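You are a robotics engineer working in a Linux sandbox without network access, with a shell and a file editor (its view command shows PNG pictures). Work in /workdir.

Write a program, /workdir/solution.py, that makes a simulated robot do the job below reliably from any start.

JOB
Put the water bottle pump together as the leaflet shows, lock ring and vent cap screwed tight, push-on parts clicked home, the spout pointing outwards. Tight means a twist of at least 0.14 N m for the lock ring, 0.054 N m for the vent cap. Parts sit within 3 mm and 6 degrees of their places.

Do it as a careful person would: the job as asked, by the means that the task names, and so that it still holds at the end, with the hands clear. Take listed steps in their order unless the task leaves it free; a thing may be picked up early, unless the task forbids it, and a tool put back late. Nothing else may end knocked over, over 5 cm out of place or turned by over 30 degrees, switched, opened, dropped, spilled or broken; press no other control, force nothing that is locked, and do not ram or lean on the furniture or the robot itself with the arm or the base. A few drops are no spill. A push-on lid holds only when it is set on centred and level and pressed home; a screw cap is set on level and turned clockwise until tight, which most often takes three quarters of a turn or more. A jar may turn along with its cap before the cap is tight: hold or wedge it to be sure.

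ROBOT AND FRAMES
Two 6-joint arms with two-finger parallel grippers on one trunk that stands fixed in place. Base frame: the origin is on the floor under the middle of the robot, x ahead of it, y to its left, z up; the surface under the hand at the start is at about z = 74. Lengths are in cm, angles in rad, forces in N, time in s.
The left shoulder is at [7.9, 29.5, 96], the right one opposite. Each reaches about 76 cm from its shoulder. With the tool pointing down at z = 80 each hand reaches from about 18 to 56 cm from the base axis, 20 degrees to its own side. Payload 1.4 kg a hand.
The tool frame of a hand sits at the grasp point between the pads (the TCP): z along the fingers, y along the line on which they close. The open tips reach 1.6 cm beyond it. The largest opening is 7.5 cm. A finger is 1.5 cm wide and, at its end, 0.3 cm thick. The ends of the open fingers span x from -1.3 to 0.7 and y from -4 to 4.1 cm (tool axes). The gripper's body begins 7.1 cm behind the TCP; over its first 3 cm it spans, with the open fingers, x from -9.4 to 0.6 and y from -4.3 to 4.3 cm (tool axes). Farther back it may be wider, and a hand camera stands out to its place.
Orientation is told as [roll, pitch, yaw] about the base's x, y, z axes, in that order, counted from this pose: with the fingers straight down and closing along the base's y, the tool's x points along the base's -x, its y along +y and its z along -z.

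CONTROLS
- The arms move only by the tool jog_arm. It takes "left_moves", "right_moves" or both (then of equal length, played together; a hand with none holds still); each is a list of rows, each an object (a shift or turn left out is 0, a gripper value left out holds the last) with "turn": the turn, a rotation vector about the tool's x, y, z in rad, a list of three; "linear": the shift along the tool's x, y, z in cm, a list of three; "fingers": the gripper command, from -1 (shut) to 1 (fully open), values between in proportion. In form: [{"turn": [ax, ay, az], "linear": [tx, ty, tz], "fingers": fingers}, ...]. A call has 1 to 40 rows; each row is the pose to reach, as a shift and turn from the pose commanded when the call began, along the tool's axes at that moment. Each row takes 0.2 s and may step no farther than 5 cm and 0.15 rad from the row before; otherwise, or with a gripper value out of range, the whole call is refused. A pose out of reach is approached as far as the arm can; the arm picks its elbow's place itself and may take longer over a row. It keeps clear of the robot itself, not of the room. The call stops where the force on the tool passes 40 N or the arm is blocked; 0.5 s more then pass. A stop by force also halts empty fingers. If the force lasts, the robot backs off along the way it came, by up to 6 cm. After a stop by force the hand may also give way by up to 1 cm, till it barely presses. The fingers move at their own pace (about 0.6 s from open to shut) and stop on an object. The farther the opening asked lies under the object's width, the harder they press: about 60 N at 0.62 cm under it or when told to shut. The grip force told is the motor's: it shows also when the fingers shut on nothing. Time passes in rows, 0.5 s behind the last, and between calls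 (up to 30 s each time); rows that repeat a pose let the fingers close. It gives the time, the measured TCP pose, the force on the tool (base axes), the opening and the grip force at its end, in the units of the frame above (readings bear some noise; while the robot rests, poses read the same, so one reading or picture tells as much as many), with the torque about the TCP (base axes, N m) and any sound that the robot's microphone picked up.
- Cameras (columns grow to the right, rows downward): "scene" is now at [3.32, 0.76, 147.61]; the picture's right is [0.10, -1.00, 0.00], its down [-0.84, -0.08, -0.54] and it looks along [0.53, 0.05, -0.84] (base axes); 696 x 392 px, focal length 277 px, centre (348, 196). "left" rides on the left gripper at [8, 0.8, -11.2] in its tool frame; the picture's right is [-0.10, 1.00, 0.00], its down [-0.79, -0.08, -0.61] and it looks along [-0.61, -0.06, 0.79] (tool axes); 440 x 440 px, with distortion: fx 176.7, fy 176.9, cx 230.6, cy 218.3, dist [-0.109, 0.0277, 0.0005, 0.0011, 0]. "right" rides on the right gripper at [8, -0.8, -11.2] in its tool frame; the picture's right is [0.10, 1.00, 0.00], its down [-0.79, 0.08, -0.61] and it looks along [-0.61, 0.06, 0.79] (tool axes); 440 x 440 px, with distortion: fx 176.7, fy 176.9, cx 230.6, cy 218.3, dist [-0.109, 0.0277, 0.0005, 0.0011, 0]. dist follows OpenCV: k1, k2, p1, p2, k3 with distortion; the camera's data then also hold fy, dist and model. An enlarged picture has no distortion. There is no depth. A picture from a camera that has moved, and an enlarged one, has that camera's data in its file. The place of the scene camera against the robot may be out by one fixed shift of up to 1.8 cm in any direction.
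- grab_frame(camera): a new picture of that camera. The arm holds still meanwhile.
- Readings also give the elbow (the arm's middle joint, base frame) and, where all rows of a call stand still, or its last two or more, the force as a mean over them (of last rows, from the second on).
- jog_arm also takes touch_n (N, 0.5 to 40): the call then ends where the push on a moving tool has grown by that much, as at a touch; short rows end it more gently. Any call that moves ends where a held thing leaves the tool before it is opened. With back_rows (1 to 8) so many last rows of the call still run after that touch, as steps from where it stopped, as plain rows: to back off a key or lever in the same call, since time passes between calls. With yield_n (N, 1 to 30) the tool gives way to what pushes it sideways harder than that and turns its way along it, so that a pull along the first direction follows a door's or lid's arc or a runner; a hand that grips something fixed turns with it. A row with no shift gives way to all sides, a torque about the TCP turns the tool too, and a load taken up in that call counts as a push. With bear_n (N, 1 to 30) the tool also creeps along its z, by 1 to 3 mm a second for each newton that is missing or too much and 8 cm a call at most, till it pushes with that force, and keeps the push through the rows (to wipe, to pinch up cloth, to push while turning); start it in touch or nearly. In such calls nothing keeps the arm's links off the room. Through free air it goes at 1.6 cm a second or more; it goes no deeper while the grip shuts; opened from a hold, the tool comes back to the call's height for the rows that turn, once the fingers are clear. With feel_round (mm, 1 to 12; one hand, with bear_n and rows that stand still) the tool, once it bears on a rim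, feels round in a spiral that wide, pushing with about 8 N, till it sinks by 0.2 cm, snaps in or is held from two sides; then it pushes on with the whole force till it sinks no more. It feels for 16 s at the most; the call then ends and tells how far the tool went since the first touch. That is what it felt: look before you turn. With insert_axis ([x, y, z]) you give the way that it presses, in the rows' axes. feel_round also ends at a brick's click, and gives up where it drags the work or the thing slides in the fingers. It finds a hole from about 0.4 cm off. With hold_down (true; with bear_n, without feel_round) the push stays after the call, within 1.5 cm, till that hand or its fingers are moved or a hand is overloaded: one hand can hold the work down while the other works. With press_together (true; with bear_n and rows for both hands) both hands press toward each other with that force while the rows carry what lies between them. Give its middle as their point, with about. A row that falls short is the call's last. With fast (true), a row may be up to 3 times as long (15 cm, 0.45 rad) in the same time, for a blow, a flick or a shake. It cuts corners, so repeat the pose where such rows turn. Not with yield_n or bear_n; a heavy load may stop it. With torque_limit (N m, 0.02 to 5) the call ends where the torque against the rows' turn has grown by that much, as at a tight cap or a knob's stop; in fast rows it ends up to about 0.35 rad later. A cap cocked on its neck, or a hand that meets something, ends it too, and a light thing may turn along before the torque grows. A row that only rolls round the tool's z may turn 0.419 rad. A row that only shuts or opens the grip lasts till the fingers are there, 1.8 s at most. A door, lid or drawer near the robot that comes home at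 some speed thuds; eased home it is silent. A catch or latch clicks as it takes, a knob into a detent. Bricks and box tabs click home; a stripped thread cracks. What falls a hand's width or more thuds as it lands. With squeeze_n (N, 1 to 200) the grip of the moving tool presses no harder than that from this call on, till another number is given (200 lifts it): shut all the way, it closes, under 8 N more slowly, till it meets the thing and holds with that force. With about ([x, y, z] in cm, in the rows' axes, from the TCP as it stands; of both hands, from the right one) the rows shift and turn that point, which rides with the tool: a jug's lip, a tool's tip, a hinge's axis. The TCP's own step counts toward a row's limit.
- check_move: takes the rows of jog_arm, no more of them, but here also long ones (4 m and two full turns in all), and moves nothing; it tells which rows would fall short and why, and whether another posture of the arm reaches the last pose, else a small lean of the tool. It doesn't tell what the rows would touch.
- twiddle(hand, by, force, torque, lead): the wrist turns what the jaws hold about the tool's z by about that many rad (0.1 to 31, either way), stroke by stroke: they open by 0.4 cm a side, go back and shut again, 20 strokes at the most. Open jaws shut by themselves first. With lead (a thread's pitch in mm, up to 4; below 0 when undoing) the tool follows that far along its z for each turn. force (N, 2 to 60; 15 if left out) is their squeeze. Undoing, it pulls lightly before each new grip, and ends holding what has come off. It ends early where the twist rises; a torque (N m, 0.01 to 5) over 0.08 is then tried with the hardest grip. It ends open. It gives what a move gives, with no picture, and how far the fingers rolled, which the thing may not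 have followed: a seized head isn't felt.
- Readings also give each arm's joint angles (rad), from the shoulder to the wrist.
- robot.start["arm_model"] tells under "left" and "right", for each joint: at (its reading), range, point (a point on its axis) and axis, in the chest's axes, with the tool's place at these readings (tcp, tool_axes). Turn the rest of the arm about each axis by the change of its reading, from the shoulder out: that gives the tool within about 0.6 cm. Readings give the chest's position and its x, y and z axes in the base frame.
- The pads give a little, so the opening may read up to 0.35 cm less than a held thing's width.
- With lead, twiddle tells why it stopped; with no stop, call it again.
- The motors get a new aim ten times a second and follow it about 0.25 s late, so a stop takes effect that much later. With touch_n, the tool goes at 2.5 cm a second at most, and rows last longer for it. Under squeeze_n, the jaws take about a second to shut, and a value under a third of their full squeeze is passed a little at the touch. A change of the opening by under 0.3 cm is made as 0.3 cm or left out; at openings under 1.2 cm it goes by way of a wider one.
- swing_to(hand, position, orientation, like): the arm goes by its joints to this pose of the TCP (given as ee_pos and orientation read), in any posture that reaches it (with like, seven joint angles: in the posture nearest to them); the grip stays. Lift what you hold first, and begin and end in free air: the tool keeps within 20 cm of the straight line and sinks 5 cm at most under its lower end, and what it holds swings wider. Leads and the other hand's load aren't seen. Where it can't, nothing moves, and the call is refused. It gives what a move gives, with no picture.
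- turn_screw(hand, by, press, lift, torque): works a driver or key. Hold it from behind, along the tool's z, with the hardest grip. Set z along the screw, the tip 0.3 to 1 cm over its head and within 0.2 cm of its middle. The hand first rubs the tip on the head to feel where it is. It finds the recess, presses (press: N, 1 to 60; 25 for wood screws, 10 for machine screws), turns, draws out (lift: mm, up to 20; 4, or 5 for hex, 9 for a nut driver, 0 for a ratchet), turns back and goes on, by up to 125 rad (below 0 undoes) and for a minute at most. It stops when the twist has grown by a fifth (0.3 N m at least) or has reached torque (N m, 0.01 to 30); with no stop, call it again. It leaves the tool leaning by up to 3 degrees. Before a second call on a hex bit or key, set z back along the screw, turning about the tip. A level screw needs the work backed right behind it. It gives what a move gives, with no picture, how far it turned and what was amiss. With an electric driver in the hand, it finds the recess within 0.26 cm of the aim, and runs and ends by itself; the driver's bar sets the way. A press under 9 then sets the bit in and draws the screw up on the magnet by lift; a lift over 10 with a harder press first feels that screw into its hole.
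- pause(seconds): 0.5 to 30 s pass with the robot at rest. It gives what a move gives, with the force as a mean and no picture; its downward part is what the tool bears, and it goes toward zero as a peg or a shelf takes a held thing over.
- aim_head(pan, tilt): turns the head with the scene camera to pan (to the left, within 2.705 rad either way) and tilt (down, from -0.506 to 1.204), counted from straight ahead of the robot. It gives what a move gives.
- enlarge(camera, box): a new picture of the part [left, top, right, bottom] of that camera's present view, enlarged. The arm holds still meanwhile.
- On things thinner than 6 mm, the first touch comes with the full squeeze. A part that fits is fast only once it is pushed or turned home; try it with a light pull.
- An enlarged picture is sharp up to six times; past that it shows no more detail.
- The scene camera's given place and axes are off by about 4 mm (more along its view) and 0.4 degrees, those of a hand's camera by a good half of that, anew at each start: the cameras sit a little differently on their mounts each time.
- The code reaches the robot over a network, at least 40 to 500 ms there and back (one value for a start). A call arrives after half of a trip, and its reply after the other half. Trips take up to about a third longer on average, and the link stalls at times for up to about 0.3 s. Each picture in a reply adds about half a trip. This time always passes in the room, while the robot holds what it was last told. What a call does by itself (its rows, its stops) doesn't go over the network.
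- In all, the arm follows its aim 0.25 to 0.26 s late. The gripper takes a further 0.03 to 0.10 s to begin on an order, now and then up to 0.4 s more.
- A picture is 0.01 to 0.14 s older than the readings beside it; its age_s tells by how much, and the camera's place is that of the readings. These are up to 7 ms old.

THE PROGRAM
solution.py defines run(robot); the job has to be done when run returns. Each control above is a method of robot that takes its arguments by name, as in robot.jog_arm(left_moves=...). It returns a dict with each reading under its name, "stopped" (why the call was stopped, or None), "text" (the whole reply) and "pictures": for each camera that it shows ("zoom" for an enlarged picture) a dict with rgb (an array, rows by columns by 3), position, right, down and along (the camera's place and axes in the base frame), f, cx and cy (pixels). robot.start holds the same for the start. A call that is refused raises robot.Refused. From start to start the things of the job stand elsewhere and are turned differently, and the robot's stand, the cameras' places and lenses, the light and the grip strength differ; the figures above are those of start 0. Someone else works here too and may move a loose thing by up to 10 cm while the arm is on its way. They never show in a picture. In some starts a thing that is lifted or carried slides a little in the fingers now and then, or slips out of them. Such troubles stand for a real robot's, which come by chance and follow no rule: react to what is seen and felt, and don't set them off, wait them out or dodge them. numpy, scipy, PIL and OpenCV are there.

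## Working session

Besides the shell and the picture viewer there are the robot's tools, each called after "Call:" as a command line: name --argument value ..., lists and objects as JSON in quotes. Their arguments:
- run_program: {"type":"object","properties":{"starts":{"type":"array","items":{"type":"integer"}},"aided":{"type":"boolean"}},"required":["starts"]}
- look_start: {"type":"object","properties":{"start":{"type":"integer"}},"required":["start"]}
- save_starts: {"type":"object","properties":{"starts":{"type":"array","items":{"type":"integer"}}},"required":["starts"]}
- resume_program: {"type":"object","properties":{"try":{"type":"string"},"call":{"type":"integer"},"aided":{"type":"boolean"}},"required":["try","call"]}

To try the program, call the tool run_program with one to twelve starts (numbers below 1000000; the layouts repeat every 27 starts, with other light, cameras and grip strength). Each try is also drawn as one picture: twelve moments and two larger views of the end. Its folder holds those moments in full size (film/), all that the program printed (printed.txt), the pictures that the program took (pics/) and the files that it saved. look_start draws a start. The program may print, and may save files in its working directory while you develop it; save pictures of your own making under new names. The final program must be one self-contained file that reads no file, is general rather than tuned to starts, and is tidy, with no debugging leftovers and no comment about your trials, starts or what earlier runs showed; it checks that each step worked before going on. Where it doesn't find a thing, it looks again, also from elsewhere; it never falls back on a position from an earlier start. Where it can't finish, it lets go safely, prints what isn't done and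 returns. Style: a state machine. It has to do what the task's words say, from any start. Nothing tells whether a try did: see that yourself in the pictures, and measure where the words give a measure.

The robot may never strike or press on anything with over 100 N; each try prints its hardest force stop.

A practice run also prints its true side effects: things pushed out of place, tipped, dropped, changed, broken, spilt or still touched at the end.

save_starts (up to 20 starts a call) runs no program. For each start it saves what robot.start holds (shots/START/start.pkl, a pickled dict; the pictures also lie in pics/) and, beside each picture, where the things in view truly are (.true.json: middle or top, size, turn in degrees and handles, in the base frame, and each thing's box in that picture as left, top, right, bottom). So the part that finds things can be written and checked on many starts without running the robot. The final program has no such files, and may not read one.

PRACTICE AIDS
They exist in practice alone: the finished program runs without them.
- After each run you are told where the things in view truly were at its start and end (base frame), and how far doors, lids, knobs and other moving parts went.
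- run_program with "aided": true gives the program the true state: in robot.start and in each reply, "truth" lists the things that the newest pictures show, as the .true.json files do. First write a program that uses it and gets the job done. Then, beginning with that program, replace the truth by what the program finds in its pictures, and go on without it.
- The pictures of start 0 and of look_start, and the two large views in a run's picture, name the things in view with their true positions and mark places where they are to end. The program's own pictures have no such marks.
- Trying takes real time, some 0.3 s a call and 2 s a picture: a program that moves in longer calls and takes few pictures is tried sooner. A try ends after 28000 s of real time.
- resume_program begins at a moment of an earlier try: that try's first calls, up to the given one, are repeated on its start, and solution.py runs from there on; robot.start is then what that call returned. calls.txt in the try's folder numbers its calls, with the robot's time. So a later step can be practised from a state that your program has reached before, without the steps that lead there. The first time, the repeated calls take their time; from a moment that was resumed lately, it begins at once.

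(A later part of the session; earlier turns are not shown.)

Call:
run_program --starts '[84,85,86,87,88,89,90,91,92,93,94,95]'

```text
start 84: the program ran to its end; ended at 1998 s after 1073 calls; force stops 0; side effects: none; picture: runs/054_start84/film.png
truly, at the start (base frame, cm): pump body middle [57.2, -11.5, 76.9], turned -100.0 degrees; seal ring middle [57.4, 22.6, 74.4], turned -174.0 degrees; valve ball middle [52.2, 9.3, 75.2], turned -110.0 degrees; bellows middle [47.0, -2.7, 77.6], turned -46.0 degrees; valve cage middle [41.3, 25.8, 75.3], turned -157.0 degrees; lock ring middle [39.9, 15.4, 74.9], turned 31.0 degrees; vent cap middle [50.7, -22.8, 74.8], turned 163.0 degrees; riser pipe middle [60.3, -22.4, 74.8], turned -171.0 degrees; spout middle [37.9, -19.3, 74.8], turned 53.0 degrees; press top middle [65.5, 7.8, 75.0], turned 9.0 degrees; small dish middle [52.2, 9.3, 74.5], turned -110.0 degrees; new lamp disc middle [42.0, -55.0, 74.9], turned -90.0 degrees; frosted lens middle [52.0, -52.0, 74.8], turned -90.0 degrees; spot lamp base middle [49.0, -70.0, 76.9], turned -90.0 degrees; burnt lamp disc middle [38.0, -80.0, 74.9], turned -90.0 degrees; reflector middle [60.0, -58.0, 75.2], turned -90.0 degrees
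truly, at the end (base frame, cm): pump body middle [40.6, -6.0, 76.9], turned -44.0 degrees; seal ring middle [40.4, -5.8, 78.4], turned -130.0 degrees; valve ball middle [40.5, -5.9, 79.8], turned 45.0 degrees; bellows middle [40.6, -5.8, 82.4], turned -87.0 degrees; valve cage middle [40.5, -5.9, 80.1], turned -141.0 degrees; lock ring middle [40.5, -5.9, 79.3], turned -172.0 degrees; vent cap middle [37.1, -2.5, 78.0], turned -166.0 degrees; riser pipe middle [44.1, -9.4, 80.4], turned 180.0 degrees; spout middle [46.1, -11.4, 83.6], turned -45.0 degrees; press top middle [40.6, -5.8, 86.0], turned -24.0 degrees; new lamp disc middle [42.0, -55.0, 74.9], turned -90.0 degrees; frosted lens middle [52.0, -52.0, 74.8], turned -90.0 degrees
fetch: the riser pipe can't be seen in the hand
The pump is put together.

start 85: the program ran to its end; ended at 693 s after 516 calls; force stops 0; side effects: none; picture: runs/054_start85/film.png
truly, at the start (base frame, cm): pump body middle [49.0, 1.0, 76.9], turned -107.0 degrees; seal ring middle [38.4, 16.1, 74.4], turned 26.0 degrees; valve ball middle [48.7, 23.0, 75.2], turned -87.0 degrees; bellows middle [46.3, 34.7, 77.6], turned 109.0 degrees; valve cage middle [56.4, 14.1, 75.3], turned 126.0 degrees; lock ring middle [60.9, 23.2, 74.9], turned -9.0 degrees; vent cap middle [50.7, -24.2, 74.8], turned 116.0 degrees; riser pipe middle [37.4, 4.4, 74.8], turned -163.0 degrees; spout middle [42.4, -14.5, 74.8], turned 122.0 degrees; press top middle [45.8, 14.3, 75.0], turned -167.0 degrees; small dish middle [48.7, 23.0, 74.5], turned -87.0 degrees; new lamp disc middle [42.0, -45.0, 74.9], turned -90.0 degrees; frosted lens middle [52.0, -42.0, 74.8], turned -90.0 degrees
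truly, at the end (base frame, cm): pump body middle [42.3, -27.1, 76.9], turned 87.0 degrees; seal ring middle [42.4, -27.3, 78.4], turned 21.0 degrees; valve ball middle [37.8, -3.9, 74.8], turned -8.0 degrees; bellows middle [40.7, 27.3, 77.6], turned 110.0 degrees; valve cage middle [56.4, 14.1, 75.3], turned 126.0 degrees; lock ring middle [60.9, 23.2, 74.9], turned -9.0 degrees; vent cap middle [50.7, -24.2, 74.8], turned 116.0 degrees; riser pipe middle [37.4, 4.6, 74.8], turned 124.0 degrees; spout middle [42.4, -14.5, 74.8], turned 122.0 degrees; press top middle [45.8, 14.3, 75.0], turned -167.0 degrees; new lamp disc middle [42.0, -45.0, 74.9], turned -90.0 degrees; frosted lens middle [52.0, -42.0, 74.8], turned -90.0 degrees; small dish middle [47.8, 22.2, 74.5], turned -86.0 degrees; spot lamp base middle [49.0, -60.0, 76.9], turned -90.0 degrees; reflector middle [60.0, -48.0, 75.2], turned -90.0 degrees; burnt lamp disc middle [38.0, -70.0, 74.9], turned -90.0 degrees
fit: the pump body is not where it was
survey: the valve ball is nowhere to be seen
survey: the valve ball is nowhere to be seen
survey: the valve ball is nowhere to be seen
survey: the valve ball is nowhere to be seen
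survey: the valve ball is nowhere to be seen
survey: the valve ball is nowhere to be seen
survey: the valve ball is nowhere to be seen
EXC py", line 2574, in work
    state = state() if self.visits <= PATIENCE else self.give_up()
            ~~~~~^^
  File "solution.py", line 2854, in g
    if D.troubles.count(D.troubles[-1])>TROUBLES: raise TooLong()
                                                  ^^^^^^^^^^^^^^^
<run_path>.TooLong

start 86: the program ran to its end; ended at 1151 s after 720 calls; force stops 0; side effects: pump ring is still touched; picture: runs/054_start86/film.png
truly, at the start (base frame, cm): pump body middle [42.0, -12.4, 76.9], turned 174.0 degrees; seal ring middle [52.3, 26.1, 74.4], turned -65.0 degrees; bellows middle [48.0, 18.1, 77.6], turned 103.0 degrees; valve cage middle [33.7, 12.6, 75.3], turned 100.0 degrees; lock ring middle [68.5, 31.0, 74.9], turned -38.0 degrees; vent cap middle [55.8, 16.8, 74.8], turned 77.0 degrees; riser pipe middle [46.7, 0.1, 74.8], turned -112.0 degrees; spout middle [39.6, 5.5, 74.8], turned 74.0 degrees; press top middle [53.4, -11.1, 75.0], turned -1.0 degrees; new lamp disc middle [42.0, -45.0, 74.9], turned -90.0 degrees; frosted lens middle [52.0, -42.0, 74.8], turned -90.0 degrees; small dish middle [57.1, 7.7, 74.5], turned -114.0 degrees
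truly, at the end (base frame, cm): pump body middle [39.5, -24.4, 76.9], turned 100.0 degrees; bellows middle [39.5, -24.5, 82.4], turned 126.0 degrees; valve cage middle [39.5, -24.5, 80.1], turned 63.0 degrees; lock ring middle [39.5, -24.5, 80.2], turned -128.0 degrees; vent cap middle [55.8, 16.8, 74.8], turned 77.0 degrees; riser pipe middle [46.7, 0.1, 74.8], turned -112.0 degrees; spout middle [39.6, 5.5, 74.8], turned 74.0 degrees; press top middle [53.4, -11.1, 75.0], turned -1.0 degrees; new lamp disc middle [42.0, -45.0, 74.9], turned -90.0 degrees; frosted lens middle [52.0, -42.0, 74.8], turned -90.0 degrees; reflector middle [60.0, -48.0, 75.2], turned -90.0 degrees; small dish middle [56.9, 7.6, 74.5], turned -114.0 degrees; leaflet middle [80.2, -5.1, 87.3], turned -86.0 degrees
fetch: the fingers would reach into the pump's neck
tighten: the pump body is not where it was
fit: the pump body is not where it was
tighten: the pump body is not where it was
fetch: the pump body is not where it was
tighten: the pump body is not where it was
fetch: the pump body is not where it was
fetch: the pump body is not where it was
fetch: the pump body is not where it was
EXC py", line 2574, in work
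    state = state() if self.visits <= PATIENCE else self.give_up()
            ~~~~~^^
  File "solution.py", line 2854, in g
    if D.troubles.count(D.troubles[-1])>TROUBLES: raise TooLong()
                                                  ^^^^^^^^^^^^^^^
<run_path>.TooLong

start 87: the program ran to its end; ended at 2253 s after 1136 calls; force stops 0; side effects: none; picture: runs/054_start87/film.png
truly, at the start (base frame, cm): pump body middle [52.9, -11.8, 76.9], turned -3.0 degrees; seal ring middle [65.4, 22.5, 74.4], turned -108.0 degrees; valve ball middle [54.1, 13.1, 75.2], turned -92.0 degrees; bellows middle [62.6, -7.6, 77.6], turned 6.0 degrees; valve cage middle [53.4, 36.3, 75.3], turned 79.0 degrees; lock ring middle [61.7, -0.4, 74.9], turned -101.0 degrees; vent cap middle [36.6, 15.1, 74.8], turned 117.0 degrees; riser pipe middle [64.8, 12.6, 74.8], turned -88.0 degrees; spout middle [39.8, -22.7, 74.8], turned -146.0 degrees; press top middle [39.8, -0.5, 75.0], turned 161.0 degrees; new lamp disc middle [42.0, -50.0, 74.9], turned -90.0 degrees; small dish middle [54.1, 13.1, 74.5], turned -92.0 degrees; frosted lens middle [52.0, -47.0, 74.8], turned -90.0 degrees; spot lamp base middle [49.0, -65.0, 76.9], turned -90.0 degrees; burnt lamp disc middle [38.0, -75.0, 74.9], turned -90.0 degrees; reflector middle [60.0, -53.0, 75.2], turned -90.0 degrees
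truly, at the end (base frame, cm): pump body middle [41.5, 10.3, 76.9], turned 60.0 degrees; seal ring middle [41.4, 10.1, 78.4], turned -18.0 degrees; valve ball middle [41.4, 10.2, 79.8], turned -8.0 degrees; bellows middle [41.3, 10.2, 82.4], turned -169.0 degrees; lock ring middle [41.4, 10.2, 79.3], turned 44.0 degrees; vent cap middle [38.9, 6.1, 78.0], turned 72.0 degrees; riser pipe middle [43.9, 14.5, 80.4], turned 73.0 degrees; spout middle [45.4, 16.9, 83.6], turned 59.0 degrees; press top middle [41.3, 10.2, 86.0], turned -140.0 degrees; new lamp disc middle [42.0, -50.0, 74.9], turned -90.0 degrees; frosted lens middle [52.0, -47.0, 74.8], turned -90.0 degrees; spot lamp base middle [49.0, -65.0, 76.9], turned -90.0 degrees; reflector middle [60.0, -53.0, 75.2], turned -90.0 degrees
The pump is put together.

start 88: the program ran to its end; ended at 2035 s after 962 calls; force stops 0; side effects: none; picture: runs/054_start88/film.png
truly, at the start (base frame, cm): pump body middle [39.2, 2.4, 76.9], turned -96.0 degrees; seal ring middle [57.7, 17.1, 74.4], turned 57.0 degrees; valve ball middle [53.7, 9.0, 75.2], turned -117.0 degrees; bellows middle [48.4, -12.7, 77.6], turned 12.0 degrees; valve cage middle [65.1, 4.8, 75.3], turned 35.0 degrees; lock ring middle [59.7, -0.4, 74.9], turned -48.0 degrees; vent cap middle [52.8, -22.3, 74.8], turned -82.0 degrees; riser pipe middle [35.4, -29.3, 74.8], turned -114.0 degrees; spout middle [25.4, -12.3, 74.8], turned -43.0 degrees; press top middle [36.0, -11.4, 75.0], turned 50.0 degrees; reflector middle [15.6, -48.1, 75.2], turned -135.0 degrees; frosted lens middle [14.1, -38.2, 74.8], turned -135.0 degrees; leaflet middle [21.8, -71.3, 87.3], turned -135.0 degrees; small dish middle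 [53.7, 9.0, 74.5], turned -117.0 degrees; spot lamp base middle [-0.7, -48.8, 76.9], turned -135.0 degrees; louvre middle [-1.4, -66.5, 74.8], turned -135.0 degrees
truly, at the end (base frame, cm): pump body middle [39.9, 4.4, 76.9], turned 38.0 degrees; seal ring middle [39.8, 4.3, 78.4], turned 63.0 degrees; valve ball middle [39.8, 4.3, 79.8], turned 100.0 degrees; bellows middle [39.8, 4.4, 82.4], turned -132.0 degrees; valve cage middle [39.8, 4.3, 80.1], turned 104.0 degrees; lock ring middle [39.8, 4.3, 79.3], turned -45.0 degrees; vent cap middle [36.0, 1.4, 78.0], turned -166.0 degrees; riser pipe middle [43.7, 7.4, 80.4], turned -157.0 degrees; spout middle [45.9, 9.2, 83.6], turned 38.0 degrees; press top middle [39.8, 4.4, 86.0], turned 31.0 degrees; leaflet middle [21.8, -71.3, 87.3], turned -135.0 degrees; spot lamp base middle [-0.7, -48.8, 76.9], turned -135.0 degrees
The pump is put together.

start 89: the program ran to its end; ended at 2042 s after 1069 calls; force stops 0; side effects: none; picture: runs/054_start89/film.png
truly, at the start (base frame, cm): pump body middle [39.8, 26.7, 76.9], turned -71.0 degrees; seal ring middle [21.6, 4.2, 74.4], turned 143.0 degrees; valve ball middle [32.0, 12.8, 75.2], turned -128.0 degrees; bellows middle [49.6, 3.3, 77.6], turned 66.0 degrees; valve cage middle [24.4, 19.5, 75.3], turned -167.0 degrees; lock ring middle [50.4, -7.4, 74.9], turned -119.0 degrees; vent cap middle [30.7, 3.5, 74.8], turned 175.0 degrees; riser pipe middle [20.3, 11.7, 74.8], turned -170.0 degrees; spout middle [38.9, -5.3, 74.8], turned 108.0 degrees; press top middle [26.4, -7.4, 75.0], turned 171.0 degrees; frosted lens middle [37.0, -42.0, 74.8], turned -90.0 degrees; new lamp disc middle [27.0, -45.0, 74.9], turned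 -90.0 degrees; reflector middle [45.0, -48.0, 75.2], turned -90.0 degrees; spot lamp base middle [34.0, -60.0, 76.9], turned -90.0 degrees; small dish middle [32.0, 12.8, 74.5], turned -128.0 degrees; burnt lamp disc middle [23.0, -70.0, 74.9], turned -90.0 degrees
truly, at the end (base frame, cm): pump body middle [43.0, 10.5, 76.9], turned 80.0 degrees; seal ring middle [43.0, 10.3, 78.4], turned 139.0 degrees; valve ball middle [43.0, 10.4, 79.8], turned 62.0 degrees; bellows middle [43.1, 10.3, 82.4], turned -5.0 degrees; valve cage middle [43.0, 10.4, 80.1], turned 49.0 degrees; lock ring middle [43.0, 10.4, 79.3], turned 148.0 degrees; vent cap middle [42.1, 5.6, 78.0], turned 61.0 degrees; riser pipe middle [43.9, 15.3, 80.4], turned -129.0 degrees; spout middle [44.4, 18.1, 83.6], turned 80.0 degrees; press top middle [43.1, 10.3, 86.0], turned 100.0 degrees; new lamp disc middle [27.0, -45.0, 74.9], turned -90.0 degrees; frosted lens middle [37.0, -42.0, 74.8], turned -90.0 degrees; reflector middle [45.0, -48.0, 75.2], turned -90.0 degrees; spot lamp base middle [34.0, -60.0, 76.9], turned -90.0 degrees; small dish middle [32.0, 12.8, 74.5], turned -128.0 degrees; burnt lamp disc middle [23.0, -70.0, 74.9], turned -90.0 degrees
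tighten: the pump body is not where it was
The pump is put together.

start 90: the program ran to its end; ended at 2092 s after 1052 calls; force stops 0; side effects: none; picture: runs/054_start90/film.png
truly, at the start (base frame, cm): pump body middle [51.0, -16.8, 76.9], turned 178.0 degrees; seal ring middle [36.5, -7.1, 74.4], turned -153.0 degrees; valve ball middle [30.7, 1.5, 75.2], turned -74.0 degrees; bellows middle [48.6, -2.8, 77.6], turned -86.0 degrees; valve cage middle [60.0, 13.2, 75.3], turned 158.0 degrees; lock ring middle [46.9, 18.5, 74.9], turned -165.0 degrees; vent cap middle [38.3, 10.1, 74.8], turned 50.0 degrees; riser pipe middle [52.0, 4.1, 74.8], turned -98.0 degrees; spout middle [48.1, -27.0, 74.8], turned 73.0 degrees; press top middle [34.0, -21.5, 75.0], turned 21.0 degrees; small dish middle [30.7, 1.5, 74.5], turned -74.0 degrees; new lamp disc middle [37.0, -50.0, 74.9], turned -90.0 degrees; frosted lens middle [47.0, -47.0, 74.8], turned -90.0 degrees
truly, at the end (base frame, cm): pump body middle [40.2, -8.7, 76.9], turned -45.0 degrees; seal ring middle [40.1, -8.5, 78.4], turned -47.0 degrees; valve ball middle [40.1, -8.6, 79.8], turned -7.0 degrees; bellows middle [40.0, -8.6, 82.4], turned 121.0 degrees; valve cage middle [40.1, -8.6, 80.1], turned 160.0 degrees; lock ring middle [40.1, -8.6, 79.3], turned 83.0 degrees; vent cap middle [36.7, -5.2, 78.0], turned -95.0 degrees; riser pipe middle [43.6, -12.1, 80.4], turned 151.0 degrees; spout middle [45.7, -14.0, 83.6], turned -44.0 degrees; press top middle [40.0, -8.6, 86.0], turned 23.0 degrees; new lamp disc middle [37.0, -50.0, 74.9], turned -90.0 degrees; frosted lens middle [47.0, -47.0, 74.8], turned -90.0 degrees; spot lamp base middle [44.0, -65.0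, 76.9], turned -90.0 degrees; reflector middle [55.0, -53.0, 75.2], turned -90.0 degrees
fit: the vent cap can't be seen in the hand
The pump is put together.

start 91: the program ran to its end; ended at 2096 s after 934 calls; force stops 0; side effects: none; picture: runs/054_start91/film.png
truly, at the start (base frame, cm): pump body middle [34.4, -12.7, 76.9], turned -22.0 degrees; seal ring middle [45.8, 27.4, 74.4], turned -65.0 degrees; valve ball middle [47.0, 14.4, 75.2], turned -57.0 degrees; bellows middle [35.8, 28.9, 77.6], turned -20.0 degrees; valve cage middle [60.9, 5.8, 75.3], turned -142.0 degrees; lock ring middle [44.3, -1.2, 74.9], turned -113.0 degrees; vent cap middle [28.2, 1.6, 74.8], turned 110.0 degrees; riser pipe middle [55.2, -0.9, 74.8], turned 23.0 degrees; spout middle [32.7, -3.4, 74.8], turned 1.0 degrees; press top middle [53.6, -17.5, 75.0], turned 115.0 degrees; small dish middle [47.0, 14.4, 74.5], turned -57.0 degrees; new lamp disc middle [37.0, -50.0, 74.9], turned -90.0 degrees; frosted lens middle [47.0, -47.0, 74.8], turned -90.0 degrees
truly, at the end (base frame, cm): pump body middle [38.3, -15.8, 76.9], turned -71.0 degrees; seal ring middle [38.3, -15.7, 78.4], turned -93.0 degrees; valve ball middle [38.3, -15.7, 79.8], turned -126.0 degrees; bellows middle [38.3, -15.7, 82.4], turned -164.0 degrees; valve cage middle [38.3, -15.7, 80.1], turned -122.0 degrees; lock ring middle [38.3, -15.7, 79.3], turned 137.0 degrees; vent cap middle [36.7, -11.1, 78.0], turned -141.0 degrees; riser pipe middle [39.9, -20.4, 80.4], turned 154.0 degrees; spout middle [40.9, -23.0, 83.6], turned -70.0 degrees; press top middle [38.3, -15.7, 86.0], turned -106.0 degrees; new lamp disc middle [37.0, -50.0, 74.9], turned -90.0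 degrees; frosted lens middle [47.0, -47.0, 74.8], turned -90.0 degrees; reflector middle [55.0, -53.0, 75.2], turned -90.0 degrees; spot lamp base middle [44.0, -65.0, 76.9], turned -90.0 degrees; small dish middle [47.3, 14.0, 74.5], turned -53.0 degrees
The pump is put together.

start 92: the program ran to its end; ended at 1814 s after 978 calls; force stops 0; side effects: none; picture: runs/054_start92/film.png
truly, at the start (base frame, cm): pump body middle [35.1, -19.1, 76.9], turned -2.0 degrees; seal ring middle [33.9, -1.0, 74.4], turned -80.0 degrees; valve ball middle [43.4, 17.7, 75.2], turned -104.0 degrees; bellows middle [26.9, 23.3, 77.6], turned -164.0 degrees; valve cage middle [45.8, 32.9, 75.3], turned -126.0 degrees; lock ring middle [47.4, -1.5, 74.9], turned -177.0 degrees; vent cap middle [34.7, 11.7, 74.8], turned -118.0 degrees; riser pipe middle [26.8, 2.3, 74.8], turned 31.0 degrees; spout middle [25.3, 13.5, 74.8], turned 76.0 degrees; press top middle [42.9, 7.3, 75.0], turned 42.0 degrees; small dish middle [43.4, 17.7, 74.5], turned -104.0 degrees; leaflet middle [65.3, -3.1, 87.3], turned -99.0 degrees; frosted lens middle [42.0, -47.0, 74.8], turned -90.0 degrees
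truly, at the end (base frame, cm): pump body middle [39.9, -9.7, 76.9], turned -51.0 degrees; seal ring middle [39.8, -9.5, 78.4], turned -115.0 degrees; valve ball middle [39.8, -9.6, 79.8], turned 143.0 degrees; bellows middle [39.9, -9.5, 82.4], turned 69.0 degrees; valve cage middle [39.8, -9.6, 80.1], turned -178.0 degrees; lock ring middle [39.8, -9.6, 79.3], turned -27.0 degrees; vent cap middle [36.8, -5.9, 78.0], turned 86.0 degrees; riser pipe middle [43.0, -13.4, 80.4], turned 145.0 degrees; spout middle [44.8, -15.6, 83.6], turned -50.0 degrees; press top middle [39.9, -9.5, 86.0], turned 85.0 degrees; new lamp disc middle [32.0, -50.0, 74.9], turned -90.0 degrees; frosted lens middle [42.0, -47.0, 74.8], turned -90.0 degrees; reflector middle [50.0, -53.0, 75.2], turned -90.0 degrees; spot lamp base middle [39.0, -65.0, 76.9], turned -90.0 degrees; small dish middle [43.2, 17.2, 74.5], turned -98.0 degrees
fetch: the bellows is not where it was
The pump is put together.

start 93: the program ran to its end; ended at 1909 s after 1004 calls; force stops 0; side effects: none; picture: runs/054_start93/film.png
truly, at the start (base frame, cm): pump body middle [37.3, -14.7, 76.9], turned -75.0 degrees; seal ring middle [57.2, 0.2, 74.4], turned -11.0 degrees; valve ball middle [50.7, 13.4, 75.2], turned -86.0 degrees; bellows middle [49.7, -10.5, 77.6], turned -171.0 degrees; valve cage middle [58.7, 12.8, 75.3], turned 100.0 degrees; lock ring middle [46.2, 24.3, 74.9], turned -33.0 degrees; vent cap middle [50.1, 2.5, 74.8], turned -27.0 degrees; riser pipe middle [54.0, -31.9, 74.8], turned -108.0 degrees; spout middle [64.9, -7.4, 74.8], turned -121.0 degrees; press top middle [58.6, -17.0, 75.0], turned 104.0 degrees; small dish middle [50.7, 13.4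, 74.5], turned -86.0 degrees
truly, at the end (base frame, cm): pump body middle [39.8, 6.6, 76.9], turned 45.0 degrees; seal ring middle [39.7, 6.4, 78.4], turned 119.0 degrees; valve ball middle [39.7, 6.5, 79.8], turned 17.0 degrees; bellows middle [39.7, 6.5, 82.4], turned -116.0 degrees; valve cage middle [39.7, 6.5, 80.1], turned -141.0 degrees; lock ring middle [39.7, 6.5, 79.3], turned 124.0 degrees; vent cap middle [36.3, 3.2, 78.0], turned -60.0 degrees; riser pipe middle [43.3, 10.0, 80.4], turned 179.0 degrees; spout middle [45.3, 12.0, 83.6], turned 44.0 degrees; press top middle [39.7, 6.5, 86.0], turned 76.0 degrees; new lamp disc middle [42.0, -55.0, 74.9], turned -90.0 degrees; frosted lens middle [52.0, -52.0, 74.8], turned -90.0 degrees; small dish middle [50.7, 13.4, 74.5], turned -86.0 degrees
The pump is put together.

start 94: the program ran to its end; ended at 2016 s after 1110 calls; force stops 0; side effects: none; picture: runs/054_start94/film.png
truly, at the start (base frame, cm): pump body middle [35.9, 4.8, 76.9], turned 26.0 degrees; seal ring middle [75.5, 4.1, 74.4], turned -150.0 degrees; valve ball middle [50.7, 3.5, 75.2], turned -138.0 degrees; bellows middle [65.0, -2.8, 77.6], turned -64.0 degrees; valve cage middle [58.4, -13.0, 75.3], turned -39.0 degrees; lock ring middle [41.7, -10.2, 74.9], turned -63.0 degrees; vent cap middle [52.4, -3.8, 74.8], turned 30.0 degrees; riser pipe middle [26.0, -19.5, 74.8], turned -127.0 degrees; spout middle [43.6, -26.3, 74.8], turned -43.0 degrees; press top middle [51.5, -19.2, 75.0], turned -6.0 degrees; small dish middle [50.7, 3.5, 74.5], turned -138.0 degrees; leaflet middle [64.7, -31.0, 87.3], turned -135.0 degrees
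truly, at the end (base frame, cm): pump body middle [35.4, -4.4, 76.9], turned -50.0 degrees; seal ring middle [35.3, -4.3, 78.4], turned -42.0 degrees; valve ball middle [35.3, -4.2, 79.8], turned 15.0 degrees; bellows middle [35.4, -4.2, 82.4], turned 3.0 degrees; lock ring middle [35.3, -4.2, 79.3], turned -71.0 degrees; vent cap middle [32.2, -0.6, 78.0], turned 175.0 degrees; riser pipe middle [38.5, -8.1, 80.4], turned 176.0 degrees; spout middle [40.4, -10.2, 83.6], turned -50.0 degrees; press top middle [35.4, -4.2, 86.0], turned -87.0 degrees; leaflet middle [21.8, -71.3, 87.3], turned -135.0 degrees; leaflet middle [64.7, -31.0, 87.3], turned -135.0 degrees; spot lamp base middle [-0.7, -48.8, 76.9], turned -135.0 degrees
The pump is put together.

start 95: the program ran to its end; ended at 2378 s after 1173 calls; force stops 0; side effects: none; picture: runs/054_start95/film.png
truly, at the start (base frame, cm): pump body middle [52.6, 6.4, 76.9], turned 2.0 degrees; seal ring middle [40.5, 40.9, 74.4], turned 90.0 degrees; valve ball middle [49.6, 16.5, 75.2], turned -97.0 degrees; bellows middle [61.0, 24.8, 77.6], turned 180.0 degrees; valve cage middle [35.3, 3.9, 75.3], turned -173.0 degrees; lock ring middle [38.9, 11.8, 74.9], turned 85.0 degrees; vent cap middle [54.4, -19.0, 74.8], turned 155.0 degrees; riser pipe middle [50.2, 24.1, 74.8], turned -167.0 degrees; spout middle [39.4, -9.8, 74.8], turned -171.0 degrees; press top middle [53.7, -3.1, 75.0], turned 117.0 degrees; new lamp disc middle [37.0, -40.0, 74.9], turned -90.0 degrees; frosted lens middle [47.0, -37.0, 74.8], turned -90.0 degrees; small dish middle [49.6, 16.5, 74.5], turned -97.0 degrees
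truly, at the end (base frame, cm): pump body middle [38.1, 4.9, 76.9], turned 47.0 degrees; seal ring middle [38.0, 4.9, 78.4], turned 117.0 degrees; valve ball middle [38.0, 4.8, 79.8], turned 173.0 degrees; bellows middle [38.1, 4.8, 82.4], turned 29.0 degrees; valve cage middle [38.0, 4.8, 80.1], turned -172.0 degrees; lock ring middle [38.0, 4.8, 79.3], turned 122.0 degrees; vent cap middle [34.7, 1.3, 78.0], turned 147.0 degrees; riser pipe middle [41.4, 8.5, 80.4], turned 176.0 degrees; spout middle [43.4, 10.5, 83.6], turned 46.0 degrees; press top middle [38.1, 4.8, 86.0], turned 105.0 degrees; new lamp disc middle [37.0, -40.0, 74.9], turned -90.0 degrees; frosted lens middle [47.0, -37.0, 74.8], turned -90.0 degrees; spot lamp base middle [44.0, -55.0, 76.9], turned -90.0 degrees; reflector middle [55.0, -43.0, 75.2], turned -90.0 degrees; burnt lamp disc middle [33.0, -65.0, 74.9], turned -90.0 degrees; small dish middle [49.4, 16.5, 74.5], turned -96.0 degrees
fit: the seal ring can't be seen in the hand
fetch: the spout is not where it was
The pump is put together.
```

```bash
cd /workdir && grep -v "search .* -> False" runs/054_start85/log.txt | cut -c1-200 | sed -n 10,110p
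```

```text
[9 6]   fit#5 s vent cap 0.91 49 [ 0.23 -0.12 -0.35] [ 0.1 -0.1 -0.2]
[9 6]  search vent cap   -> True
[9 6]   fit#6 s press top 0.88 208 [-0.04 -0.01  0.07] [ 0.2 -0.2  0.1]
[9 6]  search press top   -> True
[10 6]   fit#7 s spout 0.71 161 [ 0.36 -0.16 -0.65] [ 0.9 -0.1  0. ]
[10 6]  search spout   -> True
[11 6]   fit#8 s bellows 0.84 299 [-0.16 -0.13  0.28] [ 0.3  0.1 -0.2]
[11 6]  search bellows   -> True
[12 6]   fit#9 s pump body 0.81 584 [ 0.11  0.   -0.19] [ 0.1  0.6 -0. ]
[12 6]  search pump body   -> True
[15 6]   fit#10 s riser pipe 0.66 131 [ 0.05  0.01 -0.1 ] [ 0.2 -0.6 -0. ]
[15 6]  search riser pipe   -> True
[18 16]  calibrate_lens left -> True
[19 16]   fit#11 l seal ring 0.72 204 [-1.21  0.08 -0.02] [ 0.8  1.  -1.6]
[19 16]   fit#12 l press top 0.88 190 [-0.07 -0.08  0.19] [ 0.1 -0.8 -0.6]
[21 20]   fit#13 l riser pipe 0.67 121 [ 0.09 -0.33  0.06] [ 0.1 -0.4 -0.3]
[21 20]   fit#14 l seal ring 0.81 77 [0.06 0.06 0.05] [0.2 0.  0.3]
[21 20]   fit#15 l pump body 0.87 95 [ 0.01 -0.02  0.01] [ 0.  0. -0.]
[21 20]   fit#16 l press top 0.87 140 [-0.06 -0.03  0.07] [ 0.2 -0.1  0.1]
[23 24]   fit#17 l dish 0.69 159 [-0.11  0.36 -0.01] [ 0.3 -0.4 -2. ]
[23 24]   fit#18 l press top 0.84 178 [-0.14  0.25  0.05] [-0.4  0.5 -0.2]
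[23 24]   fit#19 l valve cage 0.79 79 [ 0.07  0.18 -0.07] [0.  0.1 0. ]
[23 24]  calibrate left -> True
[27 32]  calibrate_lens right -> True
[28 32]   fit#20 r spout 0.75 167 [-0.75  0.64 -0.12] [ 1.6 -0.9 -1.1]
[30 35]   fit#21 r spout 0.69 168 [ 0.07  0.09 -0.27] [1.3 0.2 0. ]
[32 40]   fit#22 r vent cap 0.89 50 [ 0.15 -0.37  0.09] [-0.6 -1.   0.4]
[34 45]   fit#23 r pump body 0.81 452 [-0.16  0.32  0.61] [ 1.1 -0.6  0. ]
[34 45]   fit#24 r valve cage 0.82 81 [0.03 0.03 0.03] [ 0.1 -0.  -0.1]
[36 48]   fit#25 r spout 0.74 162 [-0.06  0.06 -0.06] [-0.3 -0.   0. ]
[36 48]   fit#26 r vent cap 0.92 22 [ 0.01 -0.01 -0.01] [-0.1 -0.   0.1]
[38 52]   fit#27 r vent cap 0.92 52 [ 0.03 -0.17 -0.06] [ 0.1 -0.1 -0.1]
[38 52]  calibrate right -> True
[38 52]  parts [('ring', [38, 16]), ('dish', [49, 23]), ('ball', [49, 23]), ('cage', [57, 14]), ('ring', [61, 23]), ('cap', [51, -25]), ('top', [46, 14]), ('spout', [42, -15]), ('bellows', [47, 35]), 
[38 52] STATE survey seal ring real 34
[41 54]   fit#28 s pump body 0.82 573 [-0.06  0.    0.07] [0.  0.5 0.1]
[42 54]   fit#29 s seal ring 0.77 203 [ 0.09  0.03 -0.19] [-0.   0.  -0.2]
[43 54]   fit#30 s dish 0.72 151 [-0.24 -0.11  0.27] [ 0.2 -0.2 -0.3]
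[43 54]   fit#31 s valve cage 0.79 116 [-0.03 -0.03  0.04] [ 0.  0. -0.]
[44 54]   fit#32 s lock ring 0.91 171 [-0.12 -0.05  0.16] [ 0.1 -0.1  0.1]
[45 54]   fit#33 s vent cap 0.92 48 [ 0.03 -0.01 -0.06] [-0.  -0.1 -0. ]
[45 54]   fit#34 s press top 0.87 206 [-0.09 -0.02  0.18] [ 0.1 -0.2 -0.1]
[46 54]   fit#35 s spout 0.70 161 [ 0.13 -0.05 -0.24] [ 0.3 -0.1  0.1]
[46 54]   fit#36 s bellows 0.82 302 [-0.19 -0.14  0.28] [0.1 0.1 0.2]
[46 54]   fit#37 s riser pipe 0.67 131 [ 0.02 -0.   -0.01] [ 0.1 -0.3 -0.1]
[46 54] STATE fetch seal ring real 39
[46 54]  move pump body 
[46 54]  take pump body right 0.40
[48 65]   fit#38 r pump body 0.67 569 [-0.02 -0.13  0.15] [-0.   0.   0.1]
[50 69]   hover r 1 calls; miss [-0.01  0.01  0.  ] [ 0.7 -0.3  0.1] up 25 lag [  5  24  -5 -10 -11   6]
[51 69]   fit#39 r pump body 0.68 661 [-0.04 -0.1   0.05] [-0.1  0.1  0.4]
[51 69]   hover r 0 calls; miss [-0.04 -0.04  0.02] [ 0.6 -0.3  0.2] up 25 lag [  5  24  -5 -10 -11   6]
[52 70]   descend [-0.09  0.03 -0.51 -0.83  0.6  -0.15] F [-10.  -6.   1.  -2. -11.   5.]
[54 74]  put_down right 
[56 81]   fit#40 r pump body 0.65 577 [ 0.43 -0.07  0.01] [ 0.2 -0.5  0.3]
[58 85]   hover r 1 calls; miss [ 0.03 -0.07 -0.01] [ 0.4 -0.1 -0.2] up 25 lag [  5  18   8  -7 -10  -2]
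[61 88]   descend [ 0.07  0.16  0.14 -0.53 -0.28  0.27] F [-3. -2.  9.  3. 29. -1.]
[64 92]  station seal ring -> 
[64 92] STATE survey seal ring real 66
[67 96]   fit#41 s pump body 0.82 576 [-0.29 -0.13  0.03] [-0.   0.3  0.2]
[68 96]   fit#42 s seal ring 0.77 203 [ 0.08  0.03 -0.16] [-0.1  0.1 -0.2]
[69 96]   fit#43 s dish 0.72 149 [-0.13 -0.07  0.19] [ 0.2 -0.3 -0.2]
[69 96]   fit#44 s valve cage 0.80 116 [-0.01 -0.02  0.01] [ 0.  0. -0.]
[70 96]   fit#45 s lock ring 0.90 171 [-0.08 -0.03  0.1 ] [ 0.1 -0.1  0. ]
[70 96]   fit#46 s vent cap 0.92 48 [ 0.01 -0.   -0.04] [-0.  -0.1 -0. ]
[70 96]   fit#47 s press top 0.88 206 [-0.07 -0.02  0.12] [ 0.1 -0.2 -0. ]
[71 96]   fit#48 s spout 0.70 161 [ 0.11 -0.04 -0.21] [0.4 0.1 0.2]
[71 96]   fit#49 s bellows 0.83 296 [-0.14 -0.1   0.2 ] [0.1 0.1 0.2]
[71 96]   fit#50 s riser pipe 0.65 130 [-0.09  0.27 -0.02] [ 0.  -0.   1.2]
[71 96] STATE fetch seal ring real 71
[71 96]  station seal ring -> right
[71 96]  move seal ring 
[71 96]  take seal ring left 0.00
[73 101]   fit#51 l seal ring 0.72 520 [ 0.02 -0.05 -0.07] [0.1 0.2 0.1]
[75 105]   hover l 1 calls; miss [ 0.02 -0.03 -0.02] [-0.3  0.2  0.2] up 24 lag [ 5 23 10 -8 11  9]
[76 105]   fit#52 l seal ring 0.74 632 [ 0.02 -0.08 -0.01] [-0.   0.2 -0.2]
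[76 105]   hover l 0 calls; miss [ 0.03 -0.09 -0.04] [-0.1  0.2  1. ] up 24 lag [ 5 23 10 -8 11  9]
[77 106]   descend [-0.24  0.15 -0.21  0.22  0.36 -0.95] F [-1.  1.  3.  0.  6.  2.]
[79 111]  put_down left 
[81 114]   fit#53 l seal ring 0.60 542 [ 0.41 -0.01 -0.63] [ 1.  -2.7 -0. ]
[84 120]   hover l 2 calls; miss [ 0.24 -0.06 -0.11] [-0.2 -0.1 -0.1] up 36 lag [ 4 35 -1 -7 11 -5]
[87 123]   descend [-0.21 -0.    0.22  0.06 -0.01  0.06] F [-3.  3.  7. -4. -6.  6.]
[90 128] STATE survey seal ring real 90
[93 131]   fit#54 s pump body 0.82 582 [-0.02  0.    0.03] [-0.1  0.2 -0. ]
[94 131]   fit#55 s seal ring 0.76 205 [-0.15 -0.11 -0.15] [0.  0.1 0. ]
[95 131]   fit#56 s dish 0.71 149 [-0.1  -0.05  0.15] [ 0.2 -0.3 -0.2]
[95 131]   fit#57 s valve cage 0.80 116 [-0.01 -0.01  0.01] [ 0.  0. -0.]
[96 131]   fit#58 s lock ring 0.91 171 [-0.06 -0.02  0.08] [ 0.1 -0.1  0. ]
[96 131]   fit#59 s vent cap 0.91 49 [ 0.02 -0.   -0.04] [-0. -0. -0.]
[96 131]   fit#60 s press top 0.88 206 [-0.05 -0.01  0.1 ] [ 0.1 -0.2  0.1]
[96 131]   fit#61 s spout 0.69 159 [ 0.09 -0.03 -0.17] [0.3 0.1 0.2]
[96 131]   fit#62 s bellows 0.83 296 [-0.12 -0.09  0.17] [0.  0.1 0.3]
[96 131]   fit#63 s riser pipe 0.67 129 [ 0.01  0.   -0.02] [ 0.  -0.1 -0. ]
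[96 131] STATE fetch seal ring real 95
[96 131]  station seal ring -> right
[96 131]  take seal ring right 0.00
[98 137]   fit#64 r seal ring 0.76 516 [ 0.06  0.02 -0.03] [ 0.2 -0.  -0. ]
[102 146]   hover r 3 calls; miss [ 0.13  0.02 -0.06] [0.3 0.1 0. ] up 30 lag [  4  23   9  -8 -11  -7]
[103 146]   fit#65 r seal ring 0.78 638 [-0.05  0.04 -0.01] [ 0.1  0.1 -0. ]
[103 146]   hover r 0 calls; miss [ 0.08  0.06 -0.05] [0.2 0.1 0. ] up 30 lag [  4  23   9  -8 -11  -7]
[105 148]   descend [-0.29 -0.2  -0.25 -0.51  0.34 -0.01] F [-2. -2.  3. -2.  9. -5.]
```

View /workdir/runs/054_start85/film.png

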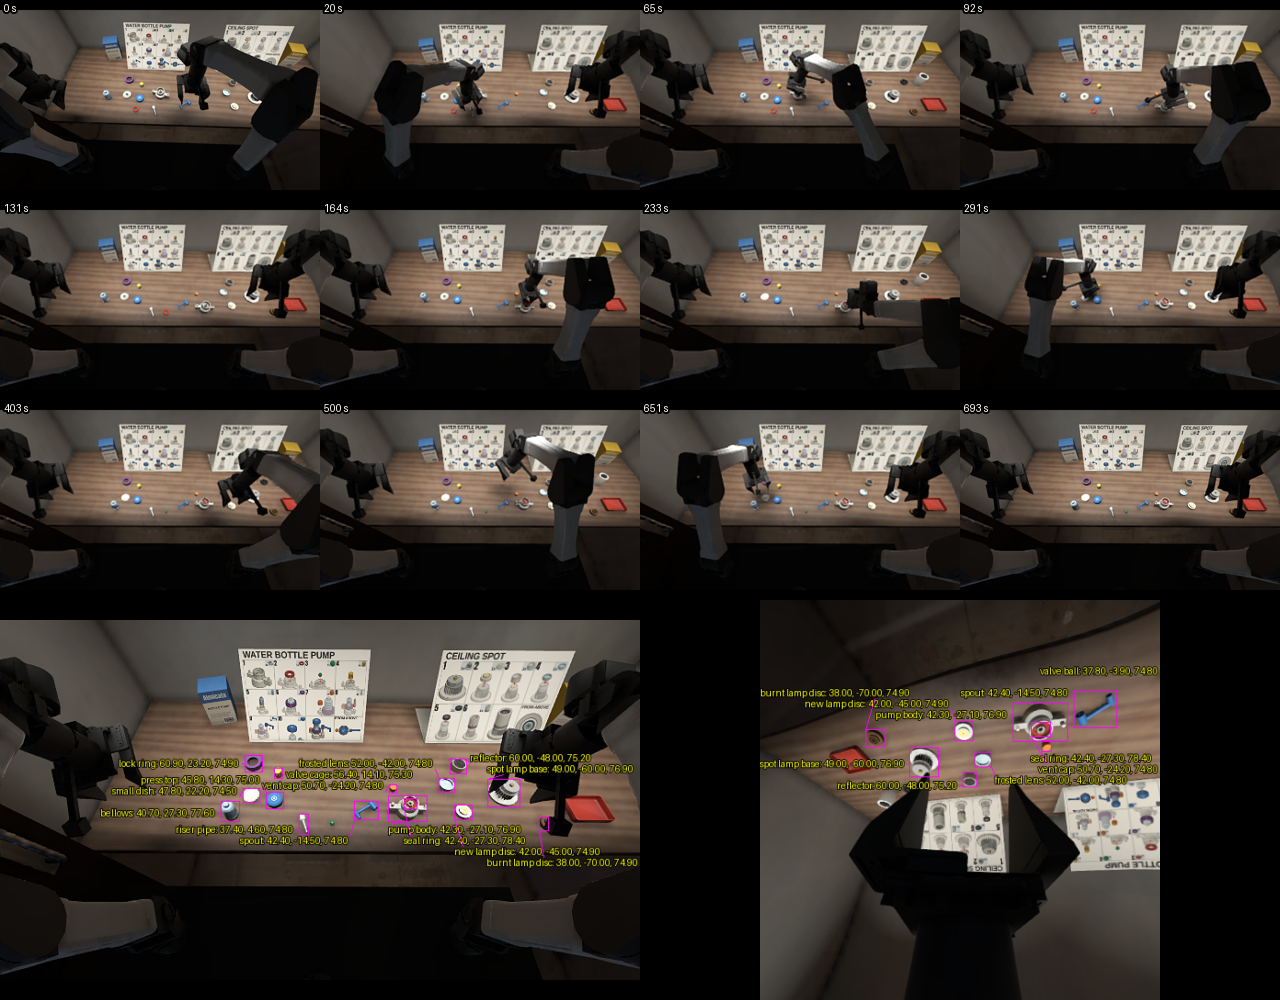

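```bash
cd /workdir && grep -n "STATE\|TROUBLE\|ball\|take\|put_down" runs/054_start85/log.txt | grep -v "fit#.* s \(seal\|pump\|dish\|valve cage\|lock\|vent\|press\|spout\|bellows\|riser\)" | cut -c1-200 | sed -n 20,110p
```

```text
149:[149 201]  take valve ball right 0.78
155:[161 229] STATE fit valve ball real 158
158:[164 233]   fit#92 r valve ball 0.87 43 [0.7  0.05 0.24] [ 0.2 -2.  -0. ]
162:[172 246] TROUBLE Lost('the pump body is not where it was') look < land < set_on < fit
163:[172 246] STATE recover valve ball real 175
176:[181 252]  put_down right 
177:[183 261]   fit#105 r valve ball 0.90 43 [-0.09  0.01  0.03] [-0.6 -1.7  1. ]
180:[193 281] STATE survey valve ball real 199
190:[199 281] STATE fetch valve ball real 203
191:[199 281]  station valve ball -> right
192:[199 281]  move valve ball 
193:[199 281]  take valve ball left 0.00
199:[212 307]  put_down left 
200:[214 311]   fit#117 l valve ball 0.84 44 [ 0.37  0.03 -0.25] [-0.   0.8  0. ]
203:[222 322] STATE survey valve ball real 221
206:[227 326]   fit#120 s valve ball 0.54 24 [-0.06  0.12 -0.01] [ 0. -0.  0.]
214:[229 326]  search valve ball   -> False
217:[230 326]  seek valve ball
219:[233 332]   fit#130 l valve ball 0.28 39 [1.36 0.03 0.27] [-0.1  4.1  0. ]
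221:[237 337]   fit#132 r valve ball 0.53 46 [-0.39  0.01  0.43] [-0.  -1.2 -0. ]
222:[241 343]  search valve ball   -> False
223:[244 347]  search valve ball   -> False
224:[246 349]  search valve ball   -> False
225:[249 351]  search valve ball   -> False
226:[253 358]  search valve ball   -> False
227:[256 361]  search valve ball   -> False
228:[258 363]  search valve ball   -> False
229:[261 366]  search valve ball   -> False
230:[262 370] TROUBLE Setback('the valve ball is nowhere to be seen') survey
231:[262 370] STATE recover valve ball real 252
232:[262 370] STATE survey valve ball real 252
242:[268 370]  search valve ball   -> False
243:[268 370]  seek valve ball
245:[271 374]   fit#143 l valve ball 0.32 30 [-1.62 -0.92 -0.08] [ 2.9 -5.  -0.1]
247:[275 380]   fit#145 r valve ball 0.52 47 [-0.58 -0.08  0.43] [ 0.2 -1.7 -0. ]
248:[278 386]  search valve ball   -> False
249:[281 388]  search valve ball   -> False
250:[283 391]  search valve ball   -> False
251:[286 394]  search valve ball   -> False
252:[290 400]  search valve ball   -> False
253:[293 404]  search valve ball   -> False
254:[295 406]  search valve ball   -> False
255:[298 408]  search valve ball   -> False
256:[299 412] TROUBLE Setback('the valve ball is nowhere to be seen') survey
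257:[299 412] STATE recover valve ball real 276
258:[299 412] STATE survey valve ball real 276
268:[305 412]  search valve ball   -> False
269:[305 412]  seek valve ball
271:[308 417]   fit#156 l valve ball 0.24 40 [0.29 1.36 0.4 ] [-4.1  0.9 -0. ]
273:[312 423]   fit#158 r valve ball 0.52 47 [-0.7  -0.08  0.55] [ 0.2 -2.1 -0. ]
274:[316 429]  search valve ball   -> False
275:[319 432]  search valve ball   -> False
276:[321 434]  search valve ball   -> False
277:[323 437]  search valve ball   -> False
278:[327 443]  search valve ball   -> False
279:[330 446]  search valve ball   -> False
280:[332 449]  search valve ball   -> False
281:[334 451]  search valve ball   -> False
282:[335 455] TROUBLE Setback('the valve ball is nowhere to be seen') survey
283:[335 455] STATE recover valve ball real 301
284:[335 455] STATE survey valve ball real 301
294:[341 455]  search valve ball   -> False
295:[341 455]  seek valve ball
297:[344 460]   fit#169 l valve ball 0.33 41 [1.54 0.61 0.47] [-1.8  4.6  0.2]
299:[348 466]   fit#171 r valve ball 0.52 46 [-0.57  0.35  0.47] [-1.  -1.7 -0. ]
300:[352 474]  search valve ball   -> False
301:[355 478]  search valve ball   -> False
302:[357 481]  search valve ball   -> False
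303:[360 484]  search valve ball   -> False
304:[364 490]  search valve ball   -> False
305:[367 494]  search valve ball   -> False
306:[369 497]  search valve ball   -> False
307:[372 500]  search valve ball   -> False
308:[373 504] TROUBLE Setback('the valve ball is nowhere to be seen') survey
309:[373 504] STATE recover valve ball real 327
310:[373 504] STATE survey valve ball real 327
320:[379 504]  search valve ball   -> False
321:[379 504]  seek valve ball
323:[382 509]   fit#182 l valve ball 0.26 40 [ 0.25 -1.47  0.23] [4.4 0.7 0.1]
325:[386 514]   fit#184 r valve ball 0.55 34 [-0.24  0.02 -0.06] [-0.1 -0.7 -0. ]
326:[390 520]  search valve ball   -> False
327:[392 524]  search valve ball   -> False
328:[394 527]  search valve ball   -> False
329:[396 532]  search valve ball   -> False
330:[400 539]  search valve ball   -> False
331:[403 543]  search valve ball   -> False
332:[405 546]  search valve ball   -> False
333:[408 551]  search valve ball   -> False
334:[409 554] TROUBLE Setback('the valve ball is nowhere to be seen') survey
335:[409 554] STATE recover valve ball real 354
336:[409 554] STATE survey valve ball real 354
```

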